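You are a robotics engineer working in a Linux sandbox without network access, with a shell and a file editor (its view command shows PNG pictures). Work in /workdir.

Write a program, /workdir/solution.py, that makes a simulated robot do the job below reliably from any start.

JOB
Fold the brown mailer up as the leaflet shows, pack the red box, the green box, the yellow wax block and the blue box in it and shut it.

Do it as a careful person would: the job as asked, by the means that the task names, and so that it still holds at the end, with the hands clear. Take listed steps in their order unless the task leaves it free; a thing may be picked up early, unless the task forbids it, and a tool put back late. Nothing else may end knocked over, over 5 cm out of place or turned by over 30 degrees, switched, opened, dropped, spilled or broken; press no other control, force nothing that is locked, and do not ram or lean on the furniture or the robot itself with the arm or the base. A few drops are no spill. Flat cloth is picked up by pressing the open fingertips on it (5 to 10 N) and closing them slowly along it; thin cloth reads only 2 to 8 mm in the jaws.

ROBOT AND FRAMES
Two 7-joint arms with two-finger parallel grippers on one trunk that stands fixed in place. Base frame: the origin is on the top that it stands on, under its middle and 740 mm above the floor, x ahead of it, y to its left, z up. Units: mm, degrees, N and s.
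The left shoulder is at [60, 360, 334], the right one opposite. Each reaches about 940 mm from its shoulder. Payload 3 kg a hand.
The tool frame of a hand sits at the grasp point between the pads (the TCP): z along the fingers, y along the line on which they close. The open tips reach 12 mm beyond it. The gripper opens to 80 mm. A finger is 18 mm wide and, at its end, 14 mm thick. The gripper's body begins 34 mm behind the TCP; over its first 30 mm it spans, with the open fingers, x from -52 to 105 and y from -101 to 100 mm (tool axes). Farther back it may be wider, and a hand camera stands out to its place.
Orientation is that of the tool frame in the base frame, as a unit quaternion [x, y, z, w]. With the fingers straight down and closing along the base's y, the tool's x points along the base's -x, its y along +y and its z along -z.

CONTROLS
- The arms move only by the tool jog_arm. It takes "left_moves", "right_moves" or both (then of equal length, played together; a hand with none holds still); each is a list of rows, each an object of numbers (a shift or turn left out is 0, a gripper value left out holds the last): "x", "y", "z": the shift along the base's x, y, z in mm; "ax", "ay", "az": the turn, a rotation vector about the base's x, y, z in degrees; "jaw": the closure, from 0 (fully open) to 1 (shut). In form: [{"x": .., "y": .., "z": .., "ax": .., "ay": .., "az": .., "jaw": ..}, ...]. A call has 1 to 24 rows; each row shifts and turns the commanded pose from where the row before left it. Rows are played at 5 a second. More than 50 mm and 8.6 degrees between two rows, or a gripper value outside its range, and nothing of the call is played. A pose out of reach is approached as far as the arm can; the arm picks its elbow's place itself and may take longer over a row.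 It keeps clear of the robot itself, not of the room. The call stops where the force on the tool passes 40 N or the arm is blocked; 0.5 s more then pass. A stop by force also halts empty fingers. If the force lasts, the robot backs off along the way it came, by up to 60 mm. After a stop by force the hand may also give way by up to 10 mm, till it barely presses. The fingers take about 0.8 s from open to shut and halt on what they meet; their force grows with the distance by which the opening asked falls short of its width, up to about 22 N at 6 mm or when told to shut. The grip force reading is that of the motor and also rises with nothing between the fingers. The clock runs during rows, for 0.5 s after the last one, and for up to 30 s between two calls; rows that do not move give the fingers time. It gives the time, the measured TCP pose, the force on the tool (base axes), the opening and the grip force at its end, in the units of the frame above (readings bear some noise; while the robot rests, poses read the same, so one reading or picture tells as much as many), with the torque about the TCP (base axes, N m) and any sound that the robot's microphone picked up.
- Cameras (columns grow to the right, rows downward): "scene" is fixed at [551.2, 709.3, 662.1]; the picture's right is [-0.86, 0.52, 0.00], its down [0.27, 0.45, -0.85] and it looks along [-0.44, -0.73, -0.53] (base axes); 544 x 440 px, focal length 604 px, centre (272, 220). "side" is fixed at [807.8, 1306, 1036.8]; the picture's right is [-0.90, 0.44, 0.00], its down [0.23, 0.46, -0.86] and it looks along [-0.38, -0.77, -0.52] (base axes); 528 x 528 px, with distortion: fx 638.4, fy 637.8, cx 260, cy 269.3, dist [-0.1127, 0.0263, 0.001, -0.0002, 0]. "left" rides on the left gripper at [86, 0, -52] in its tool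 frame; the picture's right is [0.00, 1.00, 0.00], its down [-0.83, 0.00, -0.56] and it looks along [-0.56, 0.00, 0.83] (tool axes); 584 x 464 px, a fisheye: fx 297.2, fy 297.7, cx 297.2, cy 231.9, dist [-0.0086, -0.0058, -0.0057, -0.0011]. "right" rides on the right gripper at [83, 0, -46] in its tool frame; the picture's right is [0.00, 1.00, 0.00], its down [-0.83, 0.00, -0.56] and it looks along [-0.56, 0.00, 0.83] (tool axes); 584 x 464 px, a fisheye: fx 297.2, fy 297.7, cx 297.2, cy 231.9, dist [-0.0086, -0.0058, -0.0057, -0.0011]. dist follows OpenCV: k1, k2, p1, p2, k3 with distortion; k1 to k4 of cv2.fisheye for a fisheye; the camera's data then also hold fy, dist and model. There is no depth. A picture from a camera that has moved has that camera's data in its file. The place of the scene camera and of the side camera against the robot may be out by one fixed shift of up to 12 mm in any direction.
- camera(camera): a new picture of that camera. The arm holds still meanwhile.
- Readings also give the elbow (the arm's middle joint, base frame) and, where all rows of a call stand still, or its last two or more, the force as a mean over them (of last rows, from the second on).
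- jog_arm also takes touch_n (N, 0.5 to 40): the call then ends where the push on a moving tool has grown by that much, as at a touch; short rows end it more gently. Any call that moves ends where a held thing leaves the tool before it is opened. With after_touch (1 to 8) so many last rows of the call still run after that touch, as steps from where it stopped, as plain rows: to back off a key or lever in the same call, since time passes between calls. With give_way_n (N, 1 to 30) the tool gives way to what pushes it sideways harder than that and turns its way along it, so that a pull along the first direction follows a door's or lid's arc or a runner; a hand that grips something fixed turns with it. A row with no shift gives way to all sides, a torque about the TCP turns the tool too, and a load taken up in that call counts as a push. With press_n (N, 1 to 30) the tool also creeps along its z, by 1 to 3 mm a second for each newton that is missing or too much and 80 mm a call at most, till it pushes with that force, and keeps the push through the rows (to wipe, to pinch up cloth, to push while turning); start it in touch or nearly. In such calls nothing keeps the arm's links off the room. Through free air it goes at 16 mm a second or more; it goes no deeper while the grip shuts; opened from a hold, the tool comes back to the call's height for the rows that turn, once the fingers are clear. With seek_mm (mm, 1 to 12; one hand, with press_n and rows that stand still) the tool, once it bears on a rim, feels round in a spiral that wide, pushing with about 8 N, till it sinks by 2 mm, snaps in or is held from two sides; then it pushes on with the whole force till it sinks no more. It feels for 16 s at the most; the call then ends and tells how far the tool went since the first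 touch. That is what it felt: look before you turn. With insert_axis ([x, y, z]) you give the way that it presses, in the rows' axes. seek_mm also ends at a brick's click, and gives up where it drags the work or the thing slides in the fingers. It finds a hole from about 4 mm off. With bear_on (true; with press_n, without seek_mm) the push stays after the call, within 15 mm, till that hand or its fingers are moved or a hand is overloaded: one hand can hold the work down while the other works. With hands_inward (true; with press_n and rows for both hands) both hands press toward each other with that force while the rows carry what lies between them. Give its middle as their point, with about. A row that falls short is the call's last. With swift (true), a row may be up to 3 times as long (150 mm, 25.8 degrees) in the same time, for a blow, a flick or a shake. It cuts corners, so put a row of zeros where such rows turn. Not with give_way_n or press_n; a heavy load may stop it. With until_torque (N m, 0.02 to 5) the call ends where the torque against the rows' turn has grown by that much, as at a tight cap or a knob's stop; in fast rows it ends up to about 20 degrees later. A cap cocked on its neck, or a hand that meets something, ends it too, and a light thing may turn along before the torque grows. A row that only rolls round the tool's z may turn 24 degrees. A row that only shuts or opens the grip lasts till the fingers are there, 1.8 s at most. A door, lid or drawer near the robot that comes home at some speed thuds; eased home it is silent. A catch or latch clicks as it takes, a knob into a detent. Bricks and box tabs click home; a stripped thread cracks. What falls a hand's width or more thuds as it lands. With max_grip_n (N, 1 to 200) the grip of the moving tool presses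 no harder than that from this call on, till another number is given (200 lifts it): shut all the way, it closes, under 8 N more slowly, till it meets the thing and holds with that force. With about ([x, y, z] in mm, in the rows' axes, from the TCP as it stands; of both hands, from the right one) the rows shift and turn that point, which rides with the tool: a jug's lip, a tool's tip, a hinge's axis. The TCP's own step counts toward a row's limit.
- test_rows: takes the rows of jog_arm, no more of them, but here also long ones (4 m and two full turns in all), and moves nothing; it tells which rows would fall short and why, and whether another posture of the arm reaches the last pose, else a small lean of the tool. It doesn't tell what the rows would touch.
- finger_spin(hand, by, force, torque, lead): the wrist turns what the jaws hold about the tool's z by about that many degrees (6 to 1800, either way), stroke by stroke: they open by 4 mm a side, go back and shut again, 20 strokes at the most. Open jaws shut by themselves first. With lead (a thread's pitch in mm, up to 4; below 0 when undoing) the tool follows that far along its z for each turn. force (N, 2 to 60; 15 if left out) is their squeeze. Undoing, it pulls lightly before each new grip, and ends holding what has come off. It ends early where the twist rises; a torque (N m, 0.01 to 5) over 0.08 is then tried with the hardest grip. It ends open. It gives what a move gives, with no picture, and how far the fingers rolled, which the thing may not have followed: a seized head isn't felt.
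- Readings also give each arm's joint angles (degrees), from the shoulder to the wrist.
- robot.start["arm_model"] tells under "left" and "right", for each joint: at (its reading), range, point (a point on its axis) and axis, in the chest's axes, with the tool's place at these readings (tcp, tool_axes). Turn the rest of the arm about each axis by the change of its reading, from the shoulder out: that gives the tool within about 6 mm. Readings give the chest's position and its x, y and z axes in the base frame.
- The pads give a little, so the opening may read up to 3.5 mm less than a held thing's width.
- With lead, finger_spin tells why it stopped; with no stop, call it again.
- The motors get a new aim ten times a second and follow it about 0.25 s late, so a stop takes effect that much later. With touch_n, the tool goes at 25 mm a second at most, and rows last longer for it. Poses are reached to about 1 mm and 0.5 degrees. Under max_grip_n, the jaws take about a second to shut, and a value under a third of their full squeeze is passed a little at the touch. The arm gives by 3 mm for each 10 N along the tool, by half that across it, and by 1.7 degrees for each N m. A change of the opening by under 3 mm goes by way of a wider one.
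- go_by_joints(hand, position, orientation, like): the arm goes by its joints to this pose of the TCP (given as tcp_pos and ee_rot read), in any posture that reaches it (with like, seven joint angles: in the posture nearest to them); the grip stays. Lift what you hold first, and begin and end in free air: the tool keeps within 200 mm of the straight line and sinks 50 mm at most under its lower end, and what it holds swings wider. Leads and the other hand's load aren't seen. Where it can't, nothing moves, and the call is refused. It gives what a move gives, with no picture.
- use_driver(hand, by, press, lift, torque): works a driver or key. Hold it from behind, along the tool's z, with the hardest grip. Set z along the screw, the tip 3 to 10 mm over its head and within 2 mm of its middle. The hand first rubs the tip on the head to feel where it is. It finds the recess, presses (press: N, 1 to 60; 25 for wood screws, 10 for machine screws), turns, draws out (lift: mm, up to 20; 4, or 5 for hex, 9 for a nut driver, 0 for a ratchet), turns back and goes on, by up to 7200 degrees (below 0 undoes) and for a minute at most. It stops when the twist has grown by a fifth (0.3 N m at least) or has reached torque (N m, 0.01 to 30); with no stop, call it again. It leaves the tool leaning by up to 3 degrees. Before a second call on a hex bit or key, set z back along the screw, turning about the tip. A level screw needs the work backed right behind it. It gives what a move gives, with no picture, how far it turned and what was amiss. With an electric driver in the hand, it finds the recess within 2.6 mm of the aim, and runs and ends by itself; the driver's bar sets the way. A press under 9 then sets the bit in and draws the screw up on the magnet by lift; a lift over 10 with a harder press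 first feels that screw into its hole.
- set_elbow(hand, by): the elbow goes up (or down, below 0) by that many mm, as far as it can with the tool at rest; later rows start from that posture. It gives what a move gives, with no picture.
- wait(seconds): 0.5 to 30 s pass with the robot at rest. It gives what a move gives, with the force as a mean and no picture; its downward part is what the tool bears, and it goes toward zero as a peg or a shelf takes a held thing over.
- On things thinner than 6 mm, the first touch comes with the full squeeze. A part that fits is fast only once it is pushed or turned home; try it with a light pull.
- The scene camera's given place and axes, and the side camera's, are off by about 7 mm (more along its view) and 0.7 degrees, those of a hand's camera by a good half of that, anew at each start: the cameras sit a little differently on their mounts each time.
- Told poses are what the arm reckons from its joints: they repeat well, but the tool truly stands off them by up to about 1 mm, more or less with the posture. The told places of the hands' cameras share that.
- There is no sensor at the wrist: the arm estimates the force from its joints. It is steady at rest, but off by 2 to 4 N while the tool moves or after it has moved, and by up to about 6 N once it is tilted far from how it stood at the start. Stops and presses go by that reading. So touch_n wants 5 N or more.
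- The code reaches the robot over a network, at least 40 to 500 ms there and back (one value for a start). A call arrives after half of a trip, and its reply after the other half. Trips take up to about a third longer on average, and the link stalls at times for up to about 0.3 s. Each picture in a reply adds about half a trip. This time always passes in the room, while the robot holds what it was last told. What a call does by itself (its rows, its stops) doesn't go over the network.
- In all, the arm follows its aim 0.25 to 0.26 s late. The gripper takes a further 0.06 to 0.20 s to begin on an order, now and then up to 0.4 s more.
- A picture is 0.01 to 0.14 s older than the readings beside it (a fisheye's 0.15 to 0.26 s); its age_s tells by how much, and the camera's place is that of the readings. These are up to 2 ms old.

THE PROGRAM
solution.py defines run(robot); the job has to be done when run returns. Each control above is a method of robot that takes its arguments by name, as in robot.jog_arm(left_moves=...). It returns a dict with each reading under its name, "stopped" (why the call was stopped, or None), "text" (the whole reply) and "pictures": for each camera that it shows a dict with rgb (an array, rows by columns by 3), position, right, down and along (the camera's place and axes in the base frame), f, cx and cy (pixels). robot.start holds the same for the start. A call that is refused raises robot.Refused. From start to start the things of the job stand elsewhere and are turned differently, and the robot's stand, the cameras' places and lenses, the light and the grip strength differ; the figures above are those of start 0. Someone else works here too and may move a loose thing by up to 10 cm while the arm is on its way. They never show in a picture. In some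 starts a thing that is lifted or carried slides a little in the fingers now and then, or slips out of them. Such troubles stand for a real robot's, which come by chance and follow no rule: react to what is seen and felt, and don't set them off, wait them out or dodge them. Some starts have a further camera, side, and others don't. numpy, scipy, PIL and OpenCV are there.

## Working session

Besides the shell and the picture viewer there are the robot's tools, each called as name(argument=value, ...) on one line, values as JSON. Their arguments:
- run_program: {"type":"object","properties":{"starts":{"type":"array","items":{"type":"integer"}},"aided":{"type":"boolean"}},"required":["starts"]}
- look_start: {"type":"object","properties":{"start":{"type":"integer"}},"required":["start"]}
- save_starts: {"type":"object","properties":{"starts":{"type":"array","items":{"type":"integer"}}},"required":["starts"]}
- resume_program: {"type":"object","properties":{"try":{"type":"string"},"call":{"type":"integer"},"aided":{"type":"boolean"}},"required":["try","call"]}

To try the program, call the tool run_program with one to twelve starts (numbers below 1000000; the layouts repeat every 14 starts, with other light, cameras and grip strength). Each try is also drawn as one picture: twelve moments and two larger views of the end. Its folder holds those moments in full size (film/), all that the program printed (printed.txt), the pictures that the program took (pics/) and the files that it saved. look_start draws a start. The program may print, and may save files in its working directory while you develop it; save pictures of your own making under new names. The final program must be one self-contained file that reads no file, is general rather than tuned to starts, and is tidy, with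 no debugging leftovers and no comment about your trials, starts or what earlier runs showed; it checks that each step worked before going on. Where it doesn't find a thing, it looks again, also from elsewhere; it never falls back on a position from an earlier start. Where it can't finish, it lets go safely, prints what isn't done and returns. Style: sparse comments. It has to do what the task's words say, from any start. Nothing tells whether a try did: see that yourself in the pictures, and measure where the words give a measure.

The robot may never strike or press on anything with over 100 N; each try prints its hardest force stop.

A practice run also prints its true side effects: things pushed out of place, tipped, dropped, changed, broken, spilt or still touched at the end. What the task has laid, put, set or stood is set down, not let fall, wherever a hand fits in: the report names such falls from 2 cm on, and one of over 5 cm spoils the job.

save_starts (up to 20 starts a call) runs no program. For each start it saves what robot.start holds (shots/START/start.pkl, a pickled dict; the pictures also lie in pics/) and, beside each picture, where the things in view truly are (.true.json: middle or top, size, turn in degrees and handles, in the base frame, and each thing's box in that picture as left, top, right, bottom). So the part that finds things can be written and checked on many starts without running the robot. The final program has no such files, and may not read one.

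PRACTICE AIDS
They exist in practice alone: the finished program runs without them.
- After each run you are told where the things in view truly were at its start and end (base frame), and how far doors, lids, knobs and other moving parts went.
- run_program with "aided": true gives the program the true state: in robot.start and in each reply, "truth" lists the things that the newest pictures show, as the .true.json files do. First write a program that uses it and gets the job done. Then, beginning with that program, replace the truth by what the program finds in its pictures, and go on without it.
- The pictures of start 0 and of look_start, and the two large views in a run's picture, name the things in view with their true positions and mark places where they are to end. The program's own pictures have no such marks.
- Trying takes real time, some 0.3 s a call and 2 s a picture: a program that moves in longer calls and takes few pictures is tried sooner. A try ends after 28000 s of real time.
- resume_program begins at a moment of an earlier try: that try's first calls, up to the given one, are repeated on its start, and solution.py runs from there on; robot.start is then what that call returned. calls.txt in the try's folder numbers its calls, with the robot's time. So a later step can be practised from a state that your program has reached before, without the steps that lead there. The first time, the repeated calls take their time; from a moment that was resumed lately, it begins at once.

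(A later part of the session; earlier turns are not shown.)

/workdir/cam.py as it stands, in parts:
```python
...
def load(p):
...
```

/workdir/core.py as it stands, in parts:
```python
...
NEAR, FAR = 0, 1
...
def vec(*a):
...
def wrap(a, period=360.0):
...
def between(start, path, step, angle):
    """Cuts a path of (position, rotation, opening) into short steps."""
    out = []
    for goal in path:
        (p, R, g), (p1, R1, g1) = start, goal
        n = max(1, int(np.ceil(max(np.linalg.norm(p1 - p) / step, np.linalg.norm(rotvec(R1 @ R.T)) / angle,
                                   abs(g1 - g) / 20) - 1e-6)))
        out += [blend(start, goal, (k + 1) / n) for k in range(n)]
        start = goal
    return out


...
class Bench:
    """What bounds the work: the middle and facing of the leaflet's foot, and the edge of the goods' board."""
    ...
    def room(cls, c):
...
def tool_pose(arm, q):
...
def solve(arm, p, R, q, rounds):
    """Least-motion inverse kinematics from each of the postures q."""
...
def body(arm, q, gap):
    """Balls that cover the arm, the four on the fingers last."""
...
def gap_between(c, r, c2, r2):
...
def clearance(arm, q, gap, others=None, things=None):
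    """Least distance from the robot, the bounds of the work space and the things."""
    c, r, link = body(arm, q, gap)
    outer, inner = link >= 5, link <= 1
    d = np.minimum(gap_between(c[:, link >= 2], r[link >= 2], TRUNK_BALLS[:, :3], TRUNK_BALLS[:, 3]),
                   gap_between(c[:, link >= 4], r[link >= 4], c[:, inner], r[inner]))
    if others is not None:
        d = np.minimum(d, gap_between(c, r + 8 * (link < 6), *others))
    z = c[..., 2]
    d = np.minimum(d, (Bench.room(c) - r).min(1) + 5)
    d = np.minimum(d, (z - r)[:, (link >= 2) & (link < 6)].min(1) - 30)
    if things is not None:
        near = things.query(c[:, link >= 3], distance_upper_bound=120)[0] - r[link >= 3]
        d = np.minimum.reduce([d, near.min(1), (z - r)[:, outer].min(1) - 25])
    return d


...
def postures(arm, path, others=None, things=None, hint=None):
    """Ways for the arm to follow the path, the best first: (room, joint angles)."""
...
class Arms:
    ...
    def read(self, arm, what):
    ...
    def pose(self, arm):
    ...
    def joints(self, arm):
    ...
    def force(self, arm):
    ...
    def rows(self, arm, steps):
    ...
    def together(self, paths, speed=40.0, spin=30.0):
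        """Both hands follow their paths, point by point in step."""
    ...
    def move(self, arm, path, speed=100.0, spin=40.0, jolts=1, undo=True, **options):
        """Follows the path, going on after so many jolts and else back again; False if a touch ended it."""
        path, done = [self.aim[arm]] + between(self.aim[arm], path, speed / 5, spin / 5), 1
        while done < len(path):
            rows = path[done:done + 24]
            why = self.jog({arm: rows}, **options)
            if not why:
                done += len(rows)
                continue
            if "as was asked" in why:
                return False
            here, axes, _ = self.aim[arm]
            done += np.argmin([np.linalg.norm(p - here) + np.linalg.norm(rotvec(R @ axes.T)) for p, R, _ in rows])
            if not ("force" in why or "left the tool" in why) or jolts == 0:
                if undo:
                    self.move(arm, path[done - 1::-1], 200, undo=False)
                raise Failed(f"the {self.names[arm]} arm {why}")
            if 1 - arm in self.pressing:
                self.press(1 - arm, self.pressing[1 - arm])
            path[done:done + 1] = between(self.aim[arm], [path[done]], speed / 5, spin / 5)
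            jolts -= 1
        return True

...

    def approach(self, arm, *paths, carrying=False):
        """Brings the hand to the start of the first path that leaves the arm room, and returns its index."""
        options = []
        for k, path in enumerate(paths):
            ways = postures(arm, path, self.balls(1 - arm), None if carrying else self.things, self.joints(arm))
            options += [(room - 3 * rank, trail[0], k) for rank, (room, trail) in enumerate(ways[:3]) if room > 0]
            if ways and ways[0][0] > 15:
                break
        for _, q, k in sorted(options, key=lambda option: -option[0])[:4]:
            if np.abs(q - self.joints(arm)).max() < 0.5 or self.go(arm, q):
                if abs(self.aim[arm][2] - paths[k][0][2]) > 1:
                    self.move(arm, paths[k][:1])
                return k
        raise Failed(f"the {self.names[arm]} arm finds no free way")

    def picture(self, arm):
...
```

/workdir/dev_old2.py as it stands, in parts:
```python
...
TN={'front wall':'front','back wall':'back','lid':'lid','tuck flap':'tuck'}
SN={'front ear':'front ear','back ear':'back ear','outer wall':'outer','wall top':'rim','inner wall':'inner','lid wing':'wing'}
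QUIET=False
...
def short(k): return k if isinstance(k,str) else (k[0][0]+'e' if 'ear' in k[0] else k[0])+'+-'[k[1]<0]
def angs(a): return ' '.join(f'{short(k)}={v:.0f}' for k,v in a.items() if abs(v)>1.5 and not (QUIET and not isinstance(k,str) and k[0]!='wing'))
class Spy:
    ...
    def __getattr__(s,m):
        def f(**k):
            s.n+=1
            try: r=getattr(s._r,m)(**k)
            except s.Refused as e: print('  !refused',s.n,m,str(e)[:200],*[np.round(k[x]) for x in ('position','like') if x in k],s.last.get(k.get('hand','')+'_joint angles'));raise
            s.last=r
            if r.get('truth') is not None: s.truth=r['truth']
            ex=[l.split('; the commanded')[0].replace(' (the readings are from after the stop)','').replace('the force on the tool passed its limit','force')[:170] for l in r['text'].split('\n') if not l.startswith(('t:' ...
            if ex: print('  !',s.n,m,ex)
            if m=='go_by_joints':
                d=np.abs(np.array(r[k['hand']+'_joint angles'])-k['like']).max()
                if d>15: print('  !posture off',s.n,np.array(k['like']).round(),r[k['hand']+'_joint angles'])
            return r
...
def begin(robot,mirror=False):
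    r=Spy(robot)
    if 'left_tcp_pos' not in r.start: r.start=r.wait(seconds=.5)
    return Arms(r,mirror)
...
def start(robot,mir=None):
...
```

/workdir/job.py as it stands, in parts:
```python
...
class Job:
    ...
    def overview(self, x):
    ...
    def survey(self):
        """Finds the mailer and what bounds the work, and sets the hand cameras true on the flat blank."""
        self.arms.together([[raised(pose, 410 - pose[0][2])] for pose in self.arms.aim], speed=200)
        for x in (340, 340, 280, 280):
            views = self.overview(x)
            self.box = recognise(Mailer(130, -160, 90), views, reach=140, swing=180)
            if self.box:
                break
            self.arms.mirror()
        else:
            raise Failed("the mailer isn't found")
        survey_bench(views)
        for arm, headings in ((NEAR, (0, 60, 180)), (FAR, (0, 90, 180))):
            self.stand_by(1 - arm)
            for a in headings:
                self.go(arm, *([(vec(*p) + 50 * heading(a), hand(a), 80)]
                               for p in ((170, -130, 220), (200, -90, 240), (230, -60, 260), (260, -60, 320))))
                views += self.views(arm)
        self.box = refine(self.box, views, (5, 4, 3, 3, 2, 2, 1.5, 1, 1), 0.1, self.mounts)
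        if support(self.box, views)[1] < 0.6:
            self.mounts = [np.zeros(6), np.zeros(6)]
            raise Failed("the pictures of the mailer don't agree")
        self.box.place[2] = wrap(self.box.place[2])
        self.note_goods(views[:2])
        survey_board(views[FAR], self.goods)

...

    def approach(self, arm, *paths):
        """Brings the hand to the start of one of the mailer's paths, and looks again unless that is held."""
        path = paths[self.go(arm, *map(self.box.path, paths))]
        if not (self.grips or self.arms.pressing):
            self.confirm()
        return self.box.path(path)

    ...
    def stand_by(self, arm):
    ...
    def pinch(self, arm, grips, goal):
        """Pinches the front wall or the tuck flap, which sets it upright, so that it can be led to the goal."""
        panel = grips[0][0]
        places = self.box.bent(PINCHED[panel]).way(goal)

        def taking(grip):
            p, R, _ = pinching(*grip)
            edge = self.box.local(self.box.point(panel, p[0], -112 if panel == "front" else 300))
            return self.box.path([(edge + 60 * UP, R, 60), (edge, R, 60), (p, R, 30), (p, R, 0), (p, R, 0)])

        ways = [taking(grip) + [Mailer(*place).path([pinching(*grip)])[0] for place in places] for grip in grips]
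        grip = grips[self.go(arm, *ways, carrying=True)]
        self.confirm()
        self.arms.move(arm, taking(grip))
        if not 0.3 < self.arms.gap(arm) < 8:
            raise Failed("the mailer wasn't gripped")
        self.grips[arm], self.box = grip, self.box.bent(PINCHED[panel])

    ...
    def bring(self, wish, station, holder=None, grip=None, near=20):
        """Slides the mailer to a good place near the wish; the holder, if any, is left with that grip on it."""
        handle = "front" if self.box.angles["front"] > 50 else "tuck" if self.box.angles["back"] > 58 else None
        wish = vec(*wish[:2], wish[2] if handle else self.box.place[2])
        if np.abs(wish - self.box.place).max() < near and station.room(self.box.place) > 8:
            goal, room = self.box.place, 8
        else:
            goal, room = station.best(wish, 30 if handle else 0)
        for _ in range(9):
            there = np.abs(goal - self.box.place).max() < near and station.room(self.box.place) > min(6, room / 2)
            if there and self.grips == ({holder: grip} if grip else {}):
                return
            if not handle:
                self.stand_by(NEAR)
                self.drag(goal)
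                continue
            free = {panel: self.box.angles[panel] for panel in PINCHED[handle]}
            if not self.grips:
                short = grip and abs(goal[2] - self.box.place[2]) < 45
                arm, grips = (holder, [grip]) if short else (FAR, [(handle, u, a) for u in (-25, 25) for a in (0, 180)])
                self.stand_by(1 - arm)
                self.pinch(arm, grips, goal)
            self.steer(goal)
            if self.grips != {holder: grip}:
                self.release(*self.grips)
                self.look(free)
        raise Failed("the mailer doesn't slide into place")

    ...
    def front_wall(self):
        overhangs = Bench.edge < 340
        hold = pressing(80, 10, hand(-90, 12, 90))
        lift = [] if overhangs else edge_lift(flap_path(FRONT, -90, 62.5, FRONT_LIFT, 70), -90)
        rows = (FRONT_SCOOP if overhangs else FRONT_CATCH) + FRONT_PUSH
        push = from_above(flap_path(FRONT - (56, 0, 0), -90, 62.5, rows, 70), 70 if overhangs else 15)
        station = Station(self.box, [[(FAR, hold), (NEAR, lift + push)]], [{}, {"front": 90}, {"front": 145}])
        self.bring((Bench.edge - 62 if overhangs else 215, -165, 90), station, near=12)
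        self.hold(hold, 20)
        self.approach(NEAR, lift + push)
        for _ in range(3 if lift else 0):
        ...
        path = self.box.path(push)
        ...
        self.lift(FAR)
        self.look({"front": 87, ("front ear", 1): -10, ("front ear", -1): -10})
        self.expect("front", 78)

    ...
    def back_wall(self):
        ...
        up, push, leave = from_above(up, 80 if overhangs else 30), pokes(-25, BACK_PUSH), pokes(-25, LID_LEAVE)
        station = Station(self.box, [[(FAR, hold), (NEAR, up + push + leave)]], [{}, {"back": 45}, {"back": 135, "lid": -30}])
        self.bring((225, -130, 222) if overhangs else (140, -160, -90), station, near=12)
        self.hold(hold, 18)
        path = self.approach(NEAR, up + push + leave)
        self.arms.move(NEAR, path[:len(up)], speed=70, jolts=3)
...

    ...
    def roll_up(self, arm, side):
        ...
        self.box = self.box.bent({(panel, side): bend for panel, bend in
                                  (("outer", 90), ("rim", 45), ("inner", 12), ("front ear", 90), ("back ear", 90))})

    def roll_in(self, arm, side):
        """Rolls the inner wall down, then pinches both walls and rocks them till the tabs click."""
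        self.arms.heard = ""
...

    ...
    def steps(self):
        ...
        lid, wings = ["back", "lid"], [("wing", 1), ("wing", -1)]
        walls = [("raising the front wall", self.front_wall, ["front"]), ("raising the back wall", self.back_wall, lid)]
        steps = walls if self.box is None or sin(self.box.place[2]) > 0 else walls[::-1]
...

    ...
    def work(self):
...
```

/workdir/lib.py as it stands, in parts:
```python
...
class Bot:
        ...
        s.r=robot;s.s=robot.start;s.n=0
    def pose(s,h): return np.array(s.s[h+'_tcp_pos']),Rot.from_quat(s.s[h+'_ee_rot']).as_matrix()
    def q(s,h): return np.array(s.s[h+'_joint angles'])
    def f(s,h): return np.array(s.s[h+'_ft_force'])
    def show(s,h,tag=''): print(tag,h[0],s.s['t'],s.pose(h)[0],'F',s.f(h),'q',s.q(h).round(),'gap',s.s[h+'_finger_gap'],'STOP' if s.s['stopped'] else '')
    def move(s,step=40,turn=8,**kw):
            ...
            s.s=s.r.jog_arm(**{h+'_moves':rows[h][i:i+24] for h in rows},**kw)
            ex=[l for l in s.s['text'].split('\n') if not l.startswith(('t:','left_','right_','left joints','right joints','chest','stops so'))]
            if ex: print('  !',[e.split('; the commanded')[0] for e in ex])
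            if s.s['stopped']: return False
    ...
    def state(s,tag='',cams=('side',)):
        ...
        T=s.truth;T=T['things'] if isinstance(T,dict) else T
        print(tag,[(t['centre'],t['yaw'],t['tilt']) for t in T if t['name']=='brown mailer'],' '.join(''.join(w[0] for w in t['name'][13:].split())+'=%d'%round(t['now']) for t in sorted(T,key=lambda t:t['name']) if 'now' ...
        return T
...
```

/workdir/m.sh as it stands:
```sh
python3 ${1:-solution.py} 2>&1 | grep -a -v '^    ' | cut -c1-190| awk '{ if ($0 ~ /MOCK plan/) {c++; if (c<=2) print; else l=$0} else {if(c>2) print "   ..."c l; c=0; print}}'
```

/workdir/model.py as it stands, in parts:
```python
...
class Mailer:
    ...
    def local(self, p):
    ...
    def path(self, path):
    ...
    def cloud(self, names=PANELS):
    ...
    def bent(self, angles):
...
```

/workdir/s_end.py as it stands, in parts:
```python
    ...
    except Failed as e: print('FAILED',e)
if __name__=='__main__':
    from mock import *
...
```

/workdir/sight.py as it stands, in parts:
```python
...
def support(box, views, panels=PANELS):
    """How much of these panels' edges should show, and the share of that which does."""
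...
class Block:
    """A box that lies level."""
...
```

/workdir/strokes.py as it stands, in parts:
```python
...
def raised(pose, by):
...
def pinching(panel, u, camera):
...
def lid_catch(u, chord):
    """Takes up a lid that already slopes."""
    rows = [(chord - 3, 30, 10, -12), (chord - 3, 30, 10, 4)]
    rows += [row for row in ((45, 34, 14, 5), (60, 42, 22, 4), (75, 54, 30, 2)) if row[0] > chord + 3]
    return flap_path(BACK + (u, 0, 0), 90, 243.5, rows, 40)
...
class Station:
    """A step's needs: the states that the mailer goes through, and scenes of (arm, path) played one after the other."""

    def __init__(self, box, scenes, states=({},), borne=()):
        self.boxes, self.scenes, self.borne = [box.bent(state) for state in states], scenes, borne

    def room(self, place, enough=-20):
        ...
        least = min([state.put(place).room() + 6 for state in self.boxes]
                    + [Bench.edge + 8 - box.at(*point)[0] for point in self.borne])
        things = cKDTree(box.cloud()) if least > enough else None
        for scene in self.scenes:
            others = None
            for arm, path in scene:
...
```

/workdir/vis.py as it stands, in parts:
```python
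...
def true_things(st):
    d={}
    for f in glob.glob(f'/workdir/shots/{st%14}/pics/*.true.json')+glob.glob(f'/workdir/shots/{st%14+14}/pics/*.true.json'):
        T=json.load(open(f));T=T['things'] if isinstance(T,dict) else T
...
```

```bash
cd /workdir; cat > dev.py <<'E'
import job
from job import *
import time,os,pickle,json,glob,sight
np.set_printoptions(precision=1,suppress=True,linewidth=200)
TN={'front wall':'front','back wall':'back','lid':'lid','tuck flap':'tuck'}
SN={'front ear':'front ear','back ear':'back ear','outer wall':'outer','wall top':'rim','inner wall':'inner','lid wing':'wing'}
def key(n,mirror):
    n=n[13:]
    if n in TN: return TN[n]
    s,r=n.split(' ',1);return SN[r],(1 if s=='right' else -1)*(-1 if mirror else 1)
def short(k): return k if isinstance(k,str) else (k[0][0]+'e' if 'ear' in k[0] else k[0])+'+-'[k[1]<0]
def angs(a): return ' '.join(f'{short(k)}={v:.0f}' for k,v in a.items() if abs(v)>1.5)
OUT=None
def note(*a):
    global OUT
    OUT=OUT or open('notes.txt','a');print(*a,file=OUT,flush=True)
class Spy:
    def __init__(s,r): s._r=r;s.start=r.start;s.Refused=r.Refused;s.things={};s.n=0;s.last=r.start;s.take(r.start);s.calls=[]
    def take(s,r):
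        T=r.get('truth')
        if T is not None: s.things.update({t['name']:t for t in (T['things'] if isinstance(T,dict) else T)})
    def __getattr__(s,m):
        def f(**k):
            s.n+=1
            try: r=getattr(s._r,m)(**k)
            except s.Refused as e: note('  !refused',s.n,m,str(e)[:200],*[np.round(k[x]) for x in ('position','like') if x in k]);raise
            s.take(r)
            s.calls.append((s.n,m,k,{a:b for a,b in r.items() if a not in('pictures','truth')}))
            ex=[l.split('; the commanded')[0].replace(' (the readings are from after the stop)','').replace('the force on the tool passed its limit','force')[:170] for l in r['text'].split('\n') if l and not l.startswith(('t:','left_','right_','left joints','right joints','chest','stops so','taken')) and 'as was asked' not in l]
            if ex: note('  !',s.n,m,ex)
            return r
        return f
def bl(arm,q,g=80):
    c,r,_=body(arm,np.array(q,float)[None],g);return c[0],r
def allballs(q,gap):
    b=[bl(a,q[a],gap[a]) for a in (0,1)]+[(TRUNK_BALLS[:,:3],TRUNK_BALLS[:,3])]
    return tuple(np.concatenate(x) for x in zip(*b))
ROWS={0:(179,-.01),1:(145,.03),2:(210,-.18),3:(196,-.06),4:(212,-.05),5:(154,.13),6:(165,.11),7:(197,.03),8:(187,-.06),9:(205,-.12),10:(188,-.06),11:(184,.14),12:(198,-.16),13:(188,0)}
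PLACES={0:(142,-195,87),2:(174,-150,71),3:(184,-149,98),5:(155,-180,72),6:(192,-155,100),7:(155,-145,81),8:(127,-164,81),9:(174,-145,95),10:(200,-164,100),11:(178,-129,61),13:(128,-183,80),1:(134,-179,-99),4:(50,-169,-96),12:(42,-193,-88)}
def setenv(L):
    Bench.leaflet={1:(451.5,-161.7,1),4:(427,-63,-11),12:(413,-130,15)}.get(L,(900,0,0));Bench.board=(ROWS[L][0]-76,ROWS[L][1]);Bench.edge=700 if L in(1,4,12) else 311
def true_things(st):
    d={}
    for f in glob.glob(f'/workdir/shots/{st%14}/pics/*.true.json')+glob.glob(f'/workdir/shots/{st%14+14}/pics/*.true.json'):
        T=json.load(open(f));T=T['things'] if isinstance(T,dict) else T
        d.update({t['name']:t for t in T})
    return d
def true_block(t,flip): return Block(t['size'],vec(*t['centre'])*flip,(t['yaw']*flip[1])%180)
class D(Job):
    """use: what is taken from the truth ('box', 'goods')"""
    def __init__(s,robot,use=('box','goods'),check=False):
        r=Spy(robot);s.aided=bool(r.things) or 'left_tcp_pos' not in r.start or not r.start.get('pictures')
        if 'left_tcp_pos' not in r.start: r.start=r.wait(seconds=.5)
        super().__init__(r);s.use=use;s.log=[];s.pics=[];s.cam='side';s.shown={};s.check=check
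        s.start=int(os.getcwd().split('start')[1].split('_')[0].split('/')[0])
        job.recognise=s.recognise;job.find_good=s.find_good
        w=s.arms.wait
        def wait(t):
            w(t)
            if t>1.5: s.say('  held',s.true());s.show(0);s.show(1)
        s.arms.wait=wait
    def true(s):
        A=s.arms
        try: A.robot.camera(camera=s.cam)
        except A.robot.Refused: s.cam='scene';A.robot.camera(camera=s.cam)
        T=A.robot.things;mir=A.flip[1]<0
        if not T: return s.box
        t=T['brown mailer'];ref=s.box.place[2] if s.box else 0
        a={key(n,mir):t['now'] for n,t in T.items() if 'now' in t and 'mailer' in n}
        m=Mailer(t['centre'][0],t['centre'][1]*A.flip[1],wrap((180-t['yaw'] if mir else t['yaw'])-ref)+ref,a);m.tilt=t['tilt']
        return m
    def say(s,tag,m):
        ch={k:v for k,v in m.angles.items() if abs(v-s.shown.get(k,0))>1.5};s.shown.update(ch)
        note(f'#{s.arms.robot.n} t{s.arms.reading["t"]:.0f}',tag,m.place,f'tilt{m.tilt}' if getattr(m,'tilt',0) else '',' '.join(f'{short(k)}={v:.0f}' for k,v in ch.items()))
    def show(s,arm):
        A=s.arms;p=A.pose(arm)[0]
        if p[2]<260: note('      ','NF'[arm],s.box.local(p),'err',p-A.aim[arm][0],'F',A.force(arm),'q',A.joints(arm).round().astype(int),'gap',A.gap(arm))
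    def views(s,*arms):
        V=super().views(*arms);A=s.arms
        for k,(v,a) in enumerate(zip(V,arms or (0,1))):
            v.id=len(s.pics);s.pics.append(dict(arm=a,n=A.robot.n-len(V)+k+1,name=A.names[a],pic={k:x for k,x in v.picture.items() if k!='rgb'},png=cv2.imencode('.png',v.rgb)[1],q=[A.joints(a) for a in (0,1)],gap=[A.gap(a) for a in (0,1)],pose=[A.pose(a) for a in (0,1)]))
        return V
    def recognise(s,guess,views,doubts=(),reach=35,swing=12,**k):
        import inspect
        tag='/'.join(f.function for f in inspect.stack()[1:6] if f.function not in('look','achieve','work','run','confirm','<module>','go_on'))
        t=s.true();s.say(tag,t);t0=time.process_time()
        s.log.append(dict(kind='box',tag=tag,n=s.arms.robot.n,guess=guess,views=[v.id for v in views],doubts=doubts,reach=reach,swing=swing,true=t,k=k))
        if 'box' in s.use and swing<180 and not s.check: return t
        b=sight.recognise(guess,views,doubts,reach,swing,**k)
        if b is None: note('    saw NONE')
        elif s.arms.robot.things: note('    saw',np.r_[b.place[:2]-t.place[:2],wrap(b.place[2]-t.place[2])],angs({k:b.angles[k]-t.angles[k] for k in PANELS if abs(b.angles[k]-t.angles[k])>2.5}),np.round(support(b,views),2).tolist(),f'{time.process_time()-t0:.1f}s')
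        else: s.say('    saw',b)
        return t if 'box' in s.use and swing<180 else b
    def find_good(s,view,name,*a,**k):
        T=s.arms.robot.things;t=true_block(T[name],s.arms.flip) if name in T else None
        s.log.append(dict(kind='good',n=s.arms.robot.n,name=name,view=view.id,true=T.get(name),box=s.box,a=a,k=k))
        if t: note('    good',name,t.middle,s.box.local(t.middle),T[name]['yaw'],T[name]['tilt'])
        if 'goods' in s.use: return 1,t
        m,b=sight.find_good(view,name,*a,**k)
        note('    saw',round(m,2),b and ((b.middle-t.middle,round(wrap(b.yaw-t.yaw,180),1)) if t else b.middle))
        return m,b
    def achieve(s,name,*a):
        note('==',name,s.arms.robot.n);super().achieve(name,*a)
        if 'survey' in name: note('bench',Bench.leaflet,Bench.board,Bench.edge,s.box.place,*s.mounts)
        s.save()
    def withdraw(s):
        import sys;note('WITHDRAW',sys.exc_info()[1]);super().withdraw()
    states={}
    def save(s):
        A=s.arms
        s.states[A.robot.n]=pickle.dumps(dict(box=s.box,goods=s.goods,mounts=s.mounts,grips=s.grips,aim=A.aim,pressing=A.pressing,flip=A.flip,names=A.names,bench=(Bench.leaflet,Bench.board,Bench.edge),things=A.robot.things))
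        pickle.dump(dict(log=s.log,pics=s.pics,calls=A.robot.calls,mounts=s.mounts,flip=A.flip,states=s.states,bench=(Bench.leaflet,Bench.board,Bench.edge)),open('log.pkl','wb'))
    def restore(s,run,n):
        d=pickle.loads(pickle.load(open(f'/workdir/runs/{run}/log.pkl','rb'))['states'][n]);A=s.arms
        s.box,s.goods,s.mounts,s.grips,A.aim,A.pressing,A.flip,A.names,(Bench.leaflet,Bench.board,Bench.edge),A.robot.things=d.values();A.robot.n+=n
    def go_on(s,first,last=99):
        steps=s.steps()
        if Bench.edge>400 and steps[0][1]==s.front_wall or Bench.edge<400 and steps[0][1]!=s.front_wall: steps[:2]=steps[1::-1]
        try:
            for st in steps[first:last]: s.achieve(*st)
        except Failed as e: print('FAILED',e)
        finally: s.save()
E
cat > mock.py <<'E'
"""kinematics-only stand-in for the robot (canonical frame): python3 mock.py LAYOUT [-v]"""
from dev import *
import sys,core,strokes
VERB='-v' in sys.argv
class Mock:
    class Refused(Exception): pass
    def __init__(s,q=None):
        s.q=[np.array(a,float) for a in (q or ([9,13,4,110,-1,57,14],[5,3,1,122,0,55,6]))];s.g=[80,80];s.t=0;s.n=0;s.held=2.;s.start=s.r()
    def r(s,stop=None):
        d={'stopped':stop,'text':'click','t':round(s.t,1)}
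        for a,n in enumerate(('right','left')):
            p,R=tool_pose(a,s.q[a]);d.update({n+'_tcp_pos':p,n+'_ee_rot':Rot.from_matrix(R).as_quat(),n+'_joint angles':s.q[a],n+'_finger_gap':max(s.g[a],s.held),n+'_ft_force':np.zeros(3)})
        return d
    def wait(s,seconds): s.t+=seconds;s.n+=1;return s.r()
    def go_by_joints(s,hand,position,orientation,like): s.q[hand=='left']=np.array(like);s.t+=3;s.n+=1;return s.r()
    def jog_arm(s,left_moves=None,right_moves=None,touch_n=None,**k):
        if left_moves and right_moves:
            for l,r in zip(left_moves,right_moves): s.jog_arm(left_moves=[l]);s.jog_arm(right_moves=[r]);s.n-=2;s.t-=1.8
            s.n+=1;return s.r()
        s.n+=1;s.t+=.8;a=int(left_moves is not None);rows=left_moves or right_moves;p,R=tool_pose(a,s.q[a]);low=99;sl=99
        assert len(rows)<=24
        if touch_n: rows=rows[:len(rows)//2]
        for r in rows:
            assert np.linalg.norm([r['x'],r['y'],r['z']])<=50 and np.linalg.norm([r['ax'],r['ay'],r['az']])<=8.6
            p=p+vec(r['x'],r['y'],r['z']);R=Rot.from_rotvec([r['ax'],r['ay'],r['az']],degrees=True).as_matrix()@R
            q,ok=solve(a,p,R,s.q[a][None],20);s.q[a]=q[0];s.g[a]=80*(1-r['jaw']);s.t+=.2
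            if not ok[0]: print('  MOCK unreachable',s.n,'NF'[a],p,q[0].round());break
            c=clearance(a,q,s.g[a],bl(1-a,s.q[1-a],s.g[1-a]))[0]
            if c<low: low=c;w=why(a,q[0],s.g[a],bl(1-a,s.q[1-a],s.g[1-a]))
            sl=min(sl,np.minimum(q-LOW,HIGH-q).min())
        if low<5 or sl<1.5: print('  MOCK tight',s.n,'NF'[a],round(low),round(sl),p,s.q[a].round(),{k:int(v) for k,v in w.items() if v<12})
        return s.r('as was asked' if touch_n else None)
class M(Job):
    def views(s,*arms): s.arms.wait(.5);return [None]
    def note_goods(s,views,names=GOODS):
        for n in names: s.goods[n]=Block(GOODS[n],s.box.at(0,0,13),0) if n in s.packed else true_block(true_things(s.L)[n],FLIP if s.L in(1,4,12) else np.ones(3))
    packed=set()
    def check_held(s,name): s.packed.add(name)
    def drag(s,goal):
        super().drag(goal);s.box=s.box.put(s.box.place+(goal-s.box.place)*(.9,.9,0))
    def survey(s):
        s.arms.together([[raised(pose, 410 - pose[0][2])] for pose in s.arms.aim], speed=200);s.overview(340)
        s.box=Mailer(*PLACES[s.L]);setenv(s.L);s.note_goods([]);s.stand_by(NEAR)
    def achieve(s,name,action,doubts):
        t=time.time();print('==',name,s.arms.reading['t'],s.arms.robot.n);action()
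        if time.time()-t>8: print('   took',round(time.time()-t))
job.recognise=lambda guess,*a,**k:guess
def why(arm,q,gap,others=None):
    c,r,link=body(arm,q[None],gap);x,y,z=c[0].T;inner=link<=1
    return dict(trunk=gap_between(c[:,link>=2],r[link>=2],TRUNK_BALLS[:,:3],TRUNK_BALLS[:,3])[0].round(),self=gap_between(c[:,link>=4],r[link>=4],c[:,inner],r[inner])[0].round(),
      other=gap_between(c,r+8*(link<6),*others)[0].round() if others else 99,leaf=(Bench.room(c[0])-r+5).min().round(),slack=np.minimum(q-LOW,HIGH-q).min().round())
_p=core.postures
def _lp(arm,path,others=None,things=None,hint=None):
    w=_p(arm,path,others,things,hint)
    if hint is None: return w
    if not w: print('  MOCK plan','NF'[arm],path[-1][0],"none");return w
    r,t=w[0];ws=[why(arm,q,path[-1][2],others) for q in t];m={k:(int(min(x[k] for x in ws)),int(np.argmin([x[k] for x in ws]))) for k in ws[0]}
    if VERB or r<8: print('  MOCK plan','NF'[arm],path[-1][0].round(),'room',round(r),t[0].round().astype(int),t[-1].round().astype(int),len(t),{k:v for k,v in m.items() if v[0]<(6 if k=='slack' else 20)})
    return w
core.postures=_lp
_r=core.route
def _lr(*a):
    t=time.time();w=_r(*a)
    if w is None or len(a)>6 or VERB and len(w)>1: print('  MOCK route',w and len(w),a[6:],round(time.time()-t,1),clearance(a[0],np.array([a[1],a[2]]),*a[3:6]))
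    return w
core.route=_lr
_b=Station.best
def _lb(s,*a):
    t=time.time();r=_b(s,*a);print('  station',r[0],round(r[1],1),f'{time.time()-t:.0f}s');return r
Station.best=_lb
_w=Mailer.way
def _lw(s,goal):
    w=_w(s,goal);r=[round(s.put(p).room()) for p in w]
    if min(r)<6: print('  way',[(p.round().tolist(),x) for p,x in zip(w,r) if x<6])
    return w
Mailer.way=_lw
if __name__=='__main__':
    j=M(Mock());j.L=int(sys.argv[1]);j.work();print(j.arms.reading['t'],j.arms.robot.n)
E
export OMP_NUM_THREADS=1; (timeout 550 python3 mock.py 0 > a.txt 2>&1 &  timeout 550 python3 mock.py 4 > b.txt 2>&1; wait); cut -c1-200 a.txt | head -70;  cut -c1-200 b.txt | head -50
```

```text
== surveying the bench 0 0
  MOCK tight 1 F 2 64 [605.8 302.6 410. ] [  5.  -2.   1. 110.   0.  73.   6.] {'leaf': 2}
  MOCK tight 2 N 2 77 [ 651.5 -225.9  410. ] [ 9.  8.  4. 97. -1. 75. 14.] {'leaf': 2}
== raising the front wall 23.3 10
  station [ 189. -210.   87.] 11.0 6s
== raising the back wall 79.5 32
  station [213. -61. 198.] 1.9 43s
  MOCK route 1 (12.0,) 0.0 [31.6 30.6]
  way [([213.0, -61.0, 198.0], -4)]
  way [([213.0, -61.0, 198.0], -4)]
  MOCK plan N [ 297. -238.  261.] room 2 [-12  14  -8 154  46  54  10] [ -5 -38   2 169  48  78  45] 43 {'slack': (1, 15)}
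  MOCK tight 53 N 2 7 [ 310.  -278.5  139.7] [ -7.  -9.   0. 167.  52.  62.  23.] {}
  MOCK tight 54 N 55 1 [247.3 -85.6 205.5] [ 16. -22.  16. 172.  90.  67.  33.] {'slack': 2}
  MOCK tight 56 N 55 1 [ 272.7 -164.7   88. ] [  5.  10.   6. 165.  81.  64.   6.] {'slack': 9}
   took 45
== folding a pair of ears in 162.8 61
  station [ 285. -115.  136.] 13.1 2s
== folding a pair of ears in 224.5 88
  station [ 270. -190.   94.] 16.5 2s
== raising a side wall 287.3 114
== raising a side wall 322.6 129
  station [ 270. -100.  124.] 30.0 0s
== rolling a side wall in 379.3 156
  station [ 255. -100.  118.] 13.7 1s
== rolling a side wall in 423.7 180
  station [295. -90. 100.] 14.3 0s
== turning the mailer for packing 475.8 209
  station [235. -42. 280.] 15.1 0s
  MOCK plan F [164.8 -29.   47.4] none
  MOCK plan F [165. -29.  47.] room -13 [  27   26   29  123  -16   40 -193] [109  18 -25 155  29   7 -24] 22 {'trunk': (-13, 20)}
  MOCK plan F [173.5 -78.2  47.4] none
  MOCK plan F [173. -78.  47.] room -3 [   1   25   50  135  -28   30 -188] [ 85  20  -9 143  -3  20   1] 22 {'trunk': (-3, 19)}
Stopped: the left arm finds no free way. Not done: turning the mailer for packing, packing the red box, packing the green box, packing the yellow wax block, packing the blue box, bending the tuck flap
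483.6 214
== surveying the bench 0 0
  MOCK tight 1 F 2 64 [605.8 302.6 410. ] [  5.  -2.   1. 110.   0.  73.   6.] {'leaf': 2}
  MOCK tight 2 N 2 77 [ 651.5 -225.9  410. ] [ 9.  8.  4. 97. -1. 75. 14.] {'leaf': 2}
== raising the back wall 23.3 10
  station [  78. -118.  -96.] 8.6 4s
Stopped: there is no room to work on the mailer. Not done: raising the back wall, raising the front wall, folding a pair of ears in, raising a side wall, rolling a side wall in, turning the mailer for
97.7 42
```

```bash
cd /workdir; python3 - <<'E'
s=open('mock.py').read()
s=s.replace('''def _lb(s,*a):
    t=time.time();r=_b(s,*a);''','''def cardwhy(b):
    P=b.cloud();S=P[P[:,2]>6];o={'bench':Bench.room(P).min(),'com':Bench.edge-25-P[:,0].mean()}
    if len(S): o['feet']=gap_between(S,np.full(len(S),5),FEET[:,:3],FEET[:,3])
    return {k:int(v) for k,v in o.items() if v<12}
def diag(s,place):
    print('  diag',place,[cardwhy(b.put(place)) for b in s.boxes]);box=s.boxes[0].put(place);things=cKDTree(box.cloud())
    for scene in s.scenes:
        others=None
        for arm,path in scene:
            w=_p(arm,box.path(path),others,things)
            if not w: print('    ','NF'[arm],'none');continue
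            r,t=w[0];ws=[why(arm,q,path[-1][2],others) for q in t];m={k:(int(min(x[k] for x in ws)),int(np.argmin([x[k] for x in ws]))) for k in ws[0]}
            print('    ','NF'[arm],'room',round(r),t[0].round().astype(int),t[-1].round().astype(int),len(t),{k:v for k,v in m.items() if v[0]<(6 if k=='slack' else 15)})
            others=bl(arm,t[-1],3)
def _lb(s,*a):
    if '-d' in sys.argv and s.room(a[0])<10: diag(s,a[0])
    t=time.time();r=_b(s,*a)
    if '-d' in sys.argv and r[1]<10: diag(s,r[0])
    ''')
s=s.replace('''    def achieve(s,name,action,doubts):
''','''    k=0
    def achieve(s,name,action,doubts):
        s.k+=1
        if f'-{s.k}' in sys.argv: sys.exit()
''')
open('mock.py','w').write(s)
E
export OMP_NUM_THREADS=1; (timeout 550 python3 mock.py 0 -d -4 > a.txt 2>&1 &  timeout 550 python3 mock.py 4 -d -3 > b.txt 2>&1; wait); cut -c1-200 a.txt | head -70;  cut -c1-200 b.txt | head -50
```

```text
== surveying the bench 0 0
  MOCK tight 1 F 2 64 [605.8 302.6 410. ] [  5.  -2.   1. 110.   0.  73.   6.] {'leaf': 2}
  MOCK tight 2 N 2 77 [ 651.5 -225.9  410. ] [ 9.  8.  4. 97. -1. 75. 14.] {'leaf': 2}
== raising the front wall 23.3 10
  station [ 189. -210.   87.] 11.0 6s
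== raising the back wall 79.5 32
  diag [ 225. -130.  222.] [{}, {}, {}]
     F room 30 [ 77  12  -7 148 -20   9  42] [ 82  29 -13 144 -25  -4  48] 5 {}
     N room 2 [ -8  29  -4 125  29  68  15] [ -4 -11   2 145  34  86  31] 43 {}
  diag [213. -61. 198.] [{'feet': -3}, {'feet': -3}, {'feet': -3}]
     F room 26 [ 63   5   6 161   6   2 -10] [ 63  25   5 157   6 -14 -10] 5 {}
     N room 2 [-12  14  -8 154  46  54  10] [ -5 -38   2 169  48  78  45] 43 {'slack': (1, 15)}
  station [213. -61. 198.] 1.9 42s
  MOCK route 1 (12.0,) 0.0 [31.6 30.6]
  way [([213.0, -61.0, 198.0], -4)]
  way [([213.0, -61.0, 198.0], -4)]
  MOCK plan N [ 297. -238.  261.] room 2 [-12  14  -8 154  46  54  10] [ -5 -38   2 169  48  78  45] 43 {'slack': (1, 15)}
  MOCK tight 53 N 2 7 [ 310.  -278.5  139.7] [ -7.  -9.   0. 167.  52.  62.  23.] {}
  MOCK tight 54 N 55 1 [247.3 -85.6 205.5] [ 16. -22.  16. 172.  90.  67.  33.] {'slack': 2}
  MOCK tight 56 N 55 1 [ 272.7 -164.7   88. ] [  5.  10.   6. 165.  81.  64.   6.] {'slack': 9}
   took 44
== surveying the bench 0 0
  MOCK tight 1 F 2 64 [605.8 302.6 410. ] [  5.  -2.   1. 110.   0.  73.   6.] {'leaf': 2}
  MOCK tight 2 N 2 77 [ 651.5 -225.9  410. ] [ 9.  8.  4. 97. -1. 75. 14.] {'leaf': 2}
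== raising the back wall 23.3 10
  diag [  85. -155.  -96.] [{}, {'feet': -4}, {'feet': -12}]
     F room 10 [ 82  19   1 132  11  31  67] [ 81  32   2 129  13  21  64] 5 {'trunk': (10, 3)}
     N room -2 [ 29  10   0 155   0  15  35] [ 37 -27   1 161  19  65  33] 17 {'other': (9, 16), 'leaf': (-2, 3)}
  diag [  78. -118.  -96.] [{}, {'feet': 10}, {'feet': 4}]
     F room 30 [ 34  21  45 139 -18  29  88] [ 46  34  30 135 -32  20  97] 5 {}
     N room 9 [ 41  12  -6 153   4  16  37] [ 50 -24  -6 159  18  62  40] 17 {'other': (9, 16), 'leaf': (9, 3)}
  station [  78. -118.  -96.] 8.6 4s
  diag [ 140. -160.  -96.] [{}, {}, {'feet': 3}]
     F room 4 [ 80  18   5 134  -9  28  87] [ 82  31   2 131 -13  18  90] 5 {'trunk': (4, 4)}
     N room -33 [ 24  13  -3 131  16  64  17] [ 25  -2  -2 134  22  94  21] 37 {'leaf': (-11, 2)}
Stopped: there is no room to work on the mailer. Not done: raising the back wall, raising the front wall, folding a pair of ears in, raising a side wall, rolling a side wall in, turning the mailer for
97.7 42
```

```bash
cd /workdir; sed -i 's/carrying/sweeping/g' core.py job.py; python3 - <<'E'
s=open('strokes.py').read()
s=s.replace('''states=({},), borne=()):
        self.boxes, self.scenes, self.borne = [box.bent(state) for state in states], scenes, borne
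''','''states=({},), borne=(), overhanging=()):
        self.boxes, self.scenes = [box.bent(state) for state in states], scenes
        self.borne, self.overhanging = borne, overhanging
''')
s=s.replace('''for point in self.borne])
        things = cKDTree(box.cloud()) if least > enough else None
''','''for point in self.borne]
                    + [box.at(*point)[0] - Bench.edge for point in self.overhanging])
        things = cKDTree(box.cloud()) if least > enough and len(self.boxes) == 1 else None
''')
open('strokes.py','w').write(s)
s=open('job.py').read()
s=s.replace('''    def approach(self, arm, *paths):''','''    def approach(self, arm, *paths, sweeping=False):''').replace('''*map(self.box.path, paths))]''','''*map(self.box.path, paths), sweeping=sweeping)]''')
s=s.replace('''self.approach(NEAR, up + push + leave)''','''self.approach(NEAR, up + push + leave, sweeping=True)''')
s=s.replace('''[{}, {"front": 90}, {"front": 145}])''','''[{}, {"front": 90}, {"front": 145}],
                          overhanging=[(u, -108, 0) for u in (-100, -10) if overhangs])''')
s=s.replace('''[{}, {"back": 45}, {"back": 135, "lid": -30}])''','''[{}, {"back": 45}, {"back": 135, "lid": -30}],
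                          overhanging=[(u, 270, 0) for u in (-60, 10) if overhangs])''')
s=s.replace("for u in (-25, 25) for a in (0, 180)","for u in (-25, 60) for a in (0, 180)")
open('job.py','w').write(s)
s=open('mock.py').read()
s=s.replace("s.room(a[0])<10","s.room(a[0])<14")
open('mock.py','w').write(s)
E
export OMP_NUM_THREADS=1; (timeout 550 python3 mock.py 0 -d > a.txt 2>&1 &  timeout 550 python3 mock.py 4 -d > b.txt 2>&1; wait); cut -c1-200 a.txt | tail -n +4 | head -70;  cut -c1-200 b.txt | tail -n +11| head -70
```

```text
== raising the front wall 23.3 10
  diag [ 249. -165.   87.] [{}, {}, {}]
     F room 30 [ 59  13   8 142 -34  23 -85] [ 65  28  -1 137 -49  14 -71] 5 {}
     N room 11 [ 18  25  -2 133  15  67   7] [ 25  11   2 161  24  37   7] 15 {'other': (13, 13)}
  station [ 222. -234.   87.] 11.0 4s
== raising the back wall 83.5 33
  diag [ 225. -130.  222.] [{}, {}, {}]
     F room 30 [ 77  12  -7 148 -20   9  42] [ 82  29 -13 144 -25  -4  48] 5 {}
     N room 2 [ -8  29  -4 125  29  68  15] [ -4 -11   2 145  34  86  31] 43 {}
  diag [240. -61. 198.] [{}, {}, {}]
     F room 26 [ 55   6  10 159   8   3 -15] [ 58  26   7 155   6 -12 -14] 5 {}
     N room 2 [-12  16  -7 150  46  55  12] [ -6 -31   4 165  49  77  44] 43 {'slack': (5, 16)}
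  station [240. -61. 198.] 1.9 35s
  MOCK plan N [ 324. -238.  261.] room 2 [-12  16  -7 150  46  55  12] [ -6 -31   4 165  49  77  44] 43 {'slack': (5, 16)}
  MOCK tight 54 N 2 12 [ 337.  -278.5  139.7] [ -8.  -5.   2. 162.  52.  62.  24.] {}
   took 37
== folding a pair of ears in 166.6 62
  diag [ 270. -100.  124.] [{'bench': -10}]
     F room 30 [ 52   4   7 156  15  12 -11] [ 50  18  11 153  21   0 -17] 4 {}
     N room 30 [  26    8   -2  153    1   19 -191] [  33   12   -1  164    2    4 -184] 10 {}
     F room 30 [ 52   4   7 156  15  12 -11] [ 50  18  11 153  21   0 -17] 4 {}
     N none
  station [ 285. -115.  136.] 13.1 2s
== folding a pair of ears in 228.1 89
  diag [ 285. -175.  100.] [{}]
     N room 30 [ 21  -8   1 167  23  25 -98] [  24    9    3  163   44   13 -116] 4 {}
     F room 1 [  54   12   -3  146    2   22 -121] [  64   23   -2  139    3   17 -111] 10 {'other': (1, 9)}
     N room 30 [ 21  -8   1 167  23  25 -98] [  24    9    3  163   44   13 -116] 4 {}
     F room 17 [ -1  27  49 162 -36  -9 -87] [ 46  24  18 145  -9   5 -99] 12 {}
  station [ 270. -190.   94.] 16.5 2s
== raising a side wall 290.9 115
== raising a side wall 326.2 130
  station [ 270. -100.  124.] 30.0 0s
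== rolling a side wall in 382.9 157
  diag [ 270. -100.  124.] [{}]
     F room 30 [ 52   4   7 156  15  12 -11] [ 50  18  11 153  21   0 -17] 4 {}
     N room 14 [  10   -5   -2  159   -6   33 -200] [  32   11    3  159  -30   26 -151] 17 {'other': (14, 16)}
     F room 3 [ 79 -13   3 156  27  33   4] [ 78  -6  -2 159  34  25 -11] 6 {'trunk': (3, 3)}
     N room 19 [  10   -5   -2  159   -6   33 -200] [  32   11    3  159  -30   26 -151] 17 {}
  station [ 255. -100.  118.] 13.7 1s
== rolling a side wall in 427.3 181
  diag [280. -90. 100.] [{}]
     N room 29 [ 46  -8 -17 169   2  28 -73] [ 50   8 -14 166  23  17 -86] 5 {'slack': (5, 0)}
     F room 1 [   8  -28   50  174   48   40 -158] [  13   27   40  141  -21   36 -100] 17 {'slack': (0, 0)}
  station [295. -90. 100.] 14.3 0s
== turning the mailer for packing 479.4 210
  station [235. -42. 280.] 15.1 0s
  MOCK plan F [164.8 -29.   47.4] none
  MOCK plan F [165. -29.  47.] room -13 [  27   26   29  123  -16   40 -193] [109  18 -25 155  29   7 -24] 22 {'trunk': (-13, 20)}
  MOCK plan F [ 179.5 -112.7   49.3] none
  MOCK plan F [ 180. -113.   49.] room -8 [ -15   26   60  143  -37   24 -184] [ 71  24   5 133 -13  31   8] 22 {'trunk': (-8, 17)}
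Stopped: the left arm finds no free way. Not done: turning the mailer for packing, packing the red box, packing the green box, packing the yellow wax block, packing the blue box, bending the tuck flap
487.2 215
  station [  78. -118.  -96.] 8.6 4s
  diag [ 140. -160.  -96.] [{}, {}, {'feet': 3}]
     F room 4 [ 80  18   5 134  -9  28  87] [ 82  31   2 131 -13  18  90] 5 {'trunk': (4, 4)}
     N room -33 [ 24  13  -3 131  16  64  17] [ 25  -2  -2 134  22  94  21] 37 {'leaf': (-11, 2)}
Stopped: there is no room to work on the mailer. Not done: raising the back wall, raising the front wall, folding a pair of ears in, raising a side wall, rolling a side wall in, turning the mailer for
97.7 42
```

```bash
cd /workdir; python3 - <<'E'
s=open('strokes.py').read()
s=s.replace("[(chord - 3, 30, 10, -12), (chord - 3, 30, 10, 4)]","[(chord - 1, 14, 12, -10), (chord - 1, 14, 12, 4)]").replace("((45, 34, 14, 5), (60, 42, 22, 4)","((45, 26, 14, 5), (60, 42, 22, 4)")
open('strokes.py','w').write(s)
s=open('core.py').read()
s=s.replace("(link < 6)].min(1) - 30)","(link < 6)].min(1) - 15)")
open('core.py','w').write(s)
s=open('mock.py').read()
s=s.replace("things=cKDTree(box.cloud())\n","things=cKDTree(box.cloud()) if len(s.boxes)==1 else None\n")
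open('mock.py','w').write(s)
E
cat > t.py <<'E'
from mock import *
setenv(0)
a={'front':87,'back':84,'lid':-12}
for s in (1,-1): a.update({('front ear',s):88,('back ear',s):88,('outer',s):90,('rim',s):80,('inner',s):100})
for start in ((295,-90,100),(289,-81,97)):
  b=Mailer(*start,a)
  for goal in ((235,-42,280),(245,-50,280),(235,-42,-80)):
    W=b.way(vec(*goal))
    for arm in (0,1):
      o=[]
      for u in (-60,-25,25,60):
        for c in (0,180):
          w=postures(arm,[Mailer(*p).path([pinching('front',u,c)])[0] for p in [b.place]+W])
          o.append(round(w[0][0]) if w else None)
      print(start,goal,arm,o)
E
export OMP_NUM_THREADS=1; (python3 t.py > a.txt 2>&1 &  timeout 550 python3 mock.py 4 -d > b.txt 2>&1; wait); cut -c1-200 a.txt | head -70;  cut -c1-200 b.txt | tail -n +11| head -70
```

```text
(295, -90, 100) (235, -42, 280) 0 [-15, -15, -13, -13, -3, -3, None, -8]
(295, -90, 100) (235, -42, 280) 1 [-15, -15, None, -13, None, -3, None, -8]
(295, -90, 100) (245, -50, 280) 0 [-5, -5, -3, -3, 8, 8, -26, -1]
(295, -90, 100) (245, -50, 280) 1 [-5, -5, None, -3, None, 8, None, -1]
(295, -90, 100) (235, -42, -80) 0 [-15, -15, 4, 4, 19, 24, 3, 30]
(295, -90, 100) (235, -42, -80) 1 [-15, None, 4, None, 30, 14, 30, 30]
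(289, -81, 97) (235, -42, 280) 0 [-15, -15, -13, -13, -5, -5, -10, -10]
(289, -81, 97) (235, -42, 280) 1 [-15, -15, None, -13, None, -5, None, -10]
(289, -81, 97) (245, -50, 280) 0 [-5, -5, -3, -3, 6, 6, None, -3]
(289, -81, 97) (245, -50, 280) 1 [-5, -5, None, -3, None, 6, None, -3]
(289, -81, 97) (235, -42, -80) 0 [-15, -15, 4, 4, 19, 24, 2, 30]
(289, -81, 97) (235, -42, -80) 1 [-15, None, 4, -6, 30, 17, 30, 30]
  station [  78. -118.  -96.] 8.6 3s
  diag [ 140. -160.  -96.] [{}, {}, {'feet': 3}]
     F room 4 [ 80  18   5 134  -9  28  87] [ 82  31   2 131 -13  18  90] 5 {'trunk': (4, 4)}
     N room 0 [ 26   4  -1 143  10  46  23] [ 24  -2  -1 134  22  94  21] 37 {'leaf': (0, 22)}
  diag [ 136. -156.  -96.] [{}, {}, {'feet': 2}]
     F room 7 [ 58  19  26 134 -23  30  97] [ 65  33  16 130 -35  21 106] 5 {'trunk': (7, 3)}
     N room 3 [ 27   4  -1 143  10  45  24] [ 25  -2  -1 135  22  94  22] 37 {'other': (4, 13), 'leaf': (3, 22)}
  station [ 136. -156.  -96.] 3.5 5s
  MOCK plan F [ 102. -152.   14.] room 7 [ 58  19  26 134 -23  30  97] [ 65  33  16 130 -35  21 106] 5 {'trunk': (7, 4)}
  MOCK plan N [ 331. -151.  261.] room 4 [ 27   3  -1 144  10  45  24] [ 25  -3  -1 135  22  93  22] 37 {'other': (4, 13), 'leaf': (4, 22)}
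  MOCK tight 64 N 4 18 [ 171.8 -134.5  205.5] [ 31.  -7.   4. 156.  36.  89.  19.] {'other': 4}
  MOCK tight 67 N 4 23 [ 177.  -135.3   36.8] [ 32.  24.   6. 151.  41.  62.   6.] {'leaf': 4}
   took 10
== raising the front wall 181.8 71
  diag [ 215. -165.   90.] [{'feet': -16}, {'feet': -16}, {'feet': -16}]
     F room 30 [ 64  12   7 144 -33  24 -78] [ 70  27  -1 139 -48  15 -64] 5 {}
     N room -1 [ 16   6  15 163  -8  11  39] [ -8  11  35 166  14  33  15] 24 {'other': (3, 10), 'leaf': (-1, 13)}
  diag [ 192. -139.   66.] [{'feet': 2}, {'feet': 2}, {'feet': 2}]
     F room 30 [ 52  10  14 149 -41  16 -99] [ 63  27   0 141 -68   8 -74] 5 {}
     N room 3 [ 34   1  -2 171   0   8  56] [  1   7  37 172  55  27   8] 24 {'other': (3, 10), 'slack': (1, 10)}
  station [ 192. -139.   66.] 3.0 21s
  MOCK route 1 (12.0,) 0.0 [29.3 28.4]
  way [([192.0, -139.0, 66.0], 1)]
  MOCK plan F [ 127. -138.  231.] room 4 [  25    7   41  120   -6   55 -207] [ 14   0  69 135  -1  45 -31] 22 {'trunk': (18, 19), 'slack': (2, 0)}
  MOCK plan F [ 127. -138.  231.] room -45 [  3  12  64 120 -13  55 -22] [-11 -39  88 131  47  60 115] 22 {'trunk': (-45, 21), 'other': (7, 21), 'slack': (4, 21)}
  MOCK plan F [162. -60. 231.] room -4 [  71   18   -2  103    1   59 -207] [ 77 -11   0 148   0  43 -38] 22 {'other': (-4, 6), 'slack': (2, 0)}
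  MOCK plan F [162. -60. 231.] room -4 [ 18  31  60 102 -30  65  -8] [ 11 -26  66 146  32  50 119] 22 {'trunk': (12, 21), 'other': (-4, 6), 'slack': (0, 21)}
  way [([192.0, -139.0, 66.0], 1)]
  MOCK plan N [ 199. -203.   36.] room 3 [ 34   1  -2 171   0   8  56] [  1   7  37 172  55  27   8] 24 {'other': (3, 10), 'slack': (1, 10)}
  MOCK tight 99 N 4 1 [ 293.4 -184.1   54.3] [ 40.   5.  -2. 173.   5.   2.  58.] {'other': 4, 'slack': 1}
  MOCK tight 101 N 16 1 [ 329.9 -200.4   69.3] [ 38.   2.  -7. 170.   2.   7.  53.] {'slack': 1}
  MOCK tight 104 N 13 1 [ 198.6 -203.3   36.2] [ 32.   6.   9. 172.  60.  30.   5.] {'slack': 2}
  MOCK tight 106 N 13 1 [ 251.6 -227.1   54.3] [ 28.   1.   3. 171.  43.  29.  13.] {'slack': 2}
  MOCK unreachable 107 N [ 251.6 -227.1  114.3] [ 25. -17.   2. 174.  29.  42.  25.]
  MOCK tight 107 N 43 0 [ 251.6 -227.1  114.3] [ 25. -17.   2. 174.  29.  42.  25.] {'slack': 0}
   took 24
== folding a pair of ears in 269.0 109
  diag [ 270. -100.  124.] [{'bench': -7}]
     F room 30 [ 52   4   7 156  15  12 -11] [ 50  18  11 153  21   0 -17] 4 {}
     N room -41 [  26    8   -2  153    1   19 -191] [  33   12   -1  164    2    4 -184] 10 {'leaf': (-41, 3)}
     F room 30 [ 52   4   7 156  15  12 -11] [ 50  18  11 153  21   0 -17] 4 {}
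     N none
Stopped: there is no room to work on the mailer. Not done: folding a pair of ears in, raising a side wall, rolling a side wall in, turning the mailer for packing, packing the red box, packing the gree
  MOCK tight 110 N 36 0 [ 256.8 -224.5  116.9] [ 25. -17.   2. 174.  29.  42.  25.] {'slack': 0}
  MOCK tight 111 N 31 0 [ 256.8 -224.5  226.9] [ 21. -40.   2. 170.  20.  68.  35.] {'slack': 1}
274.2 113
```

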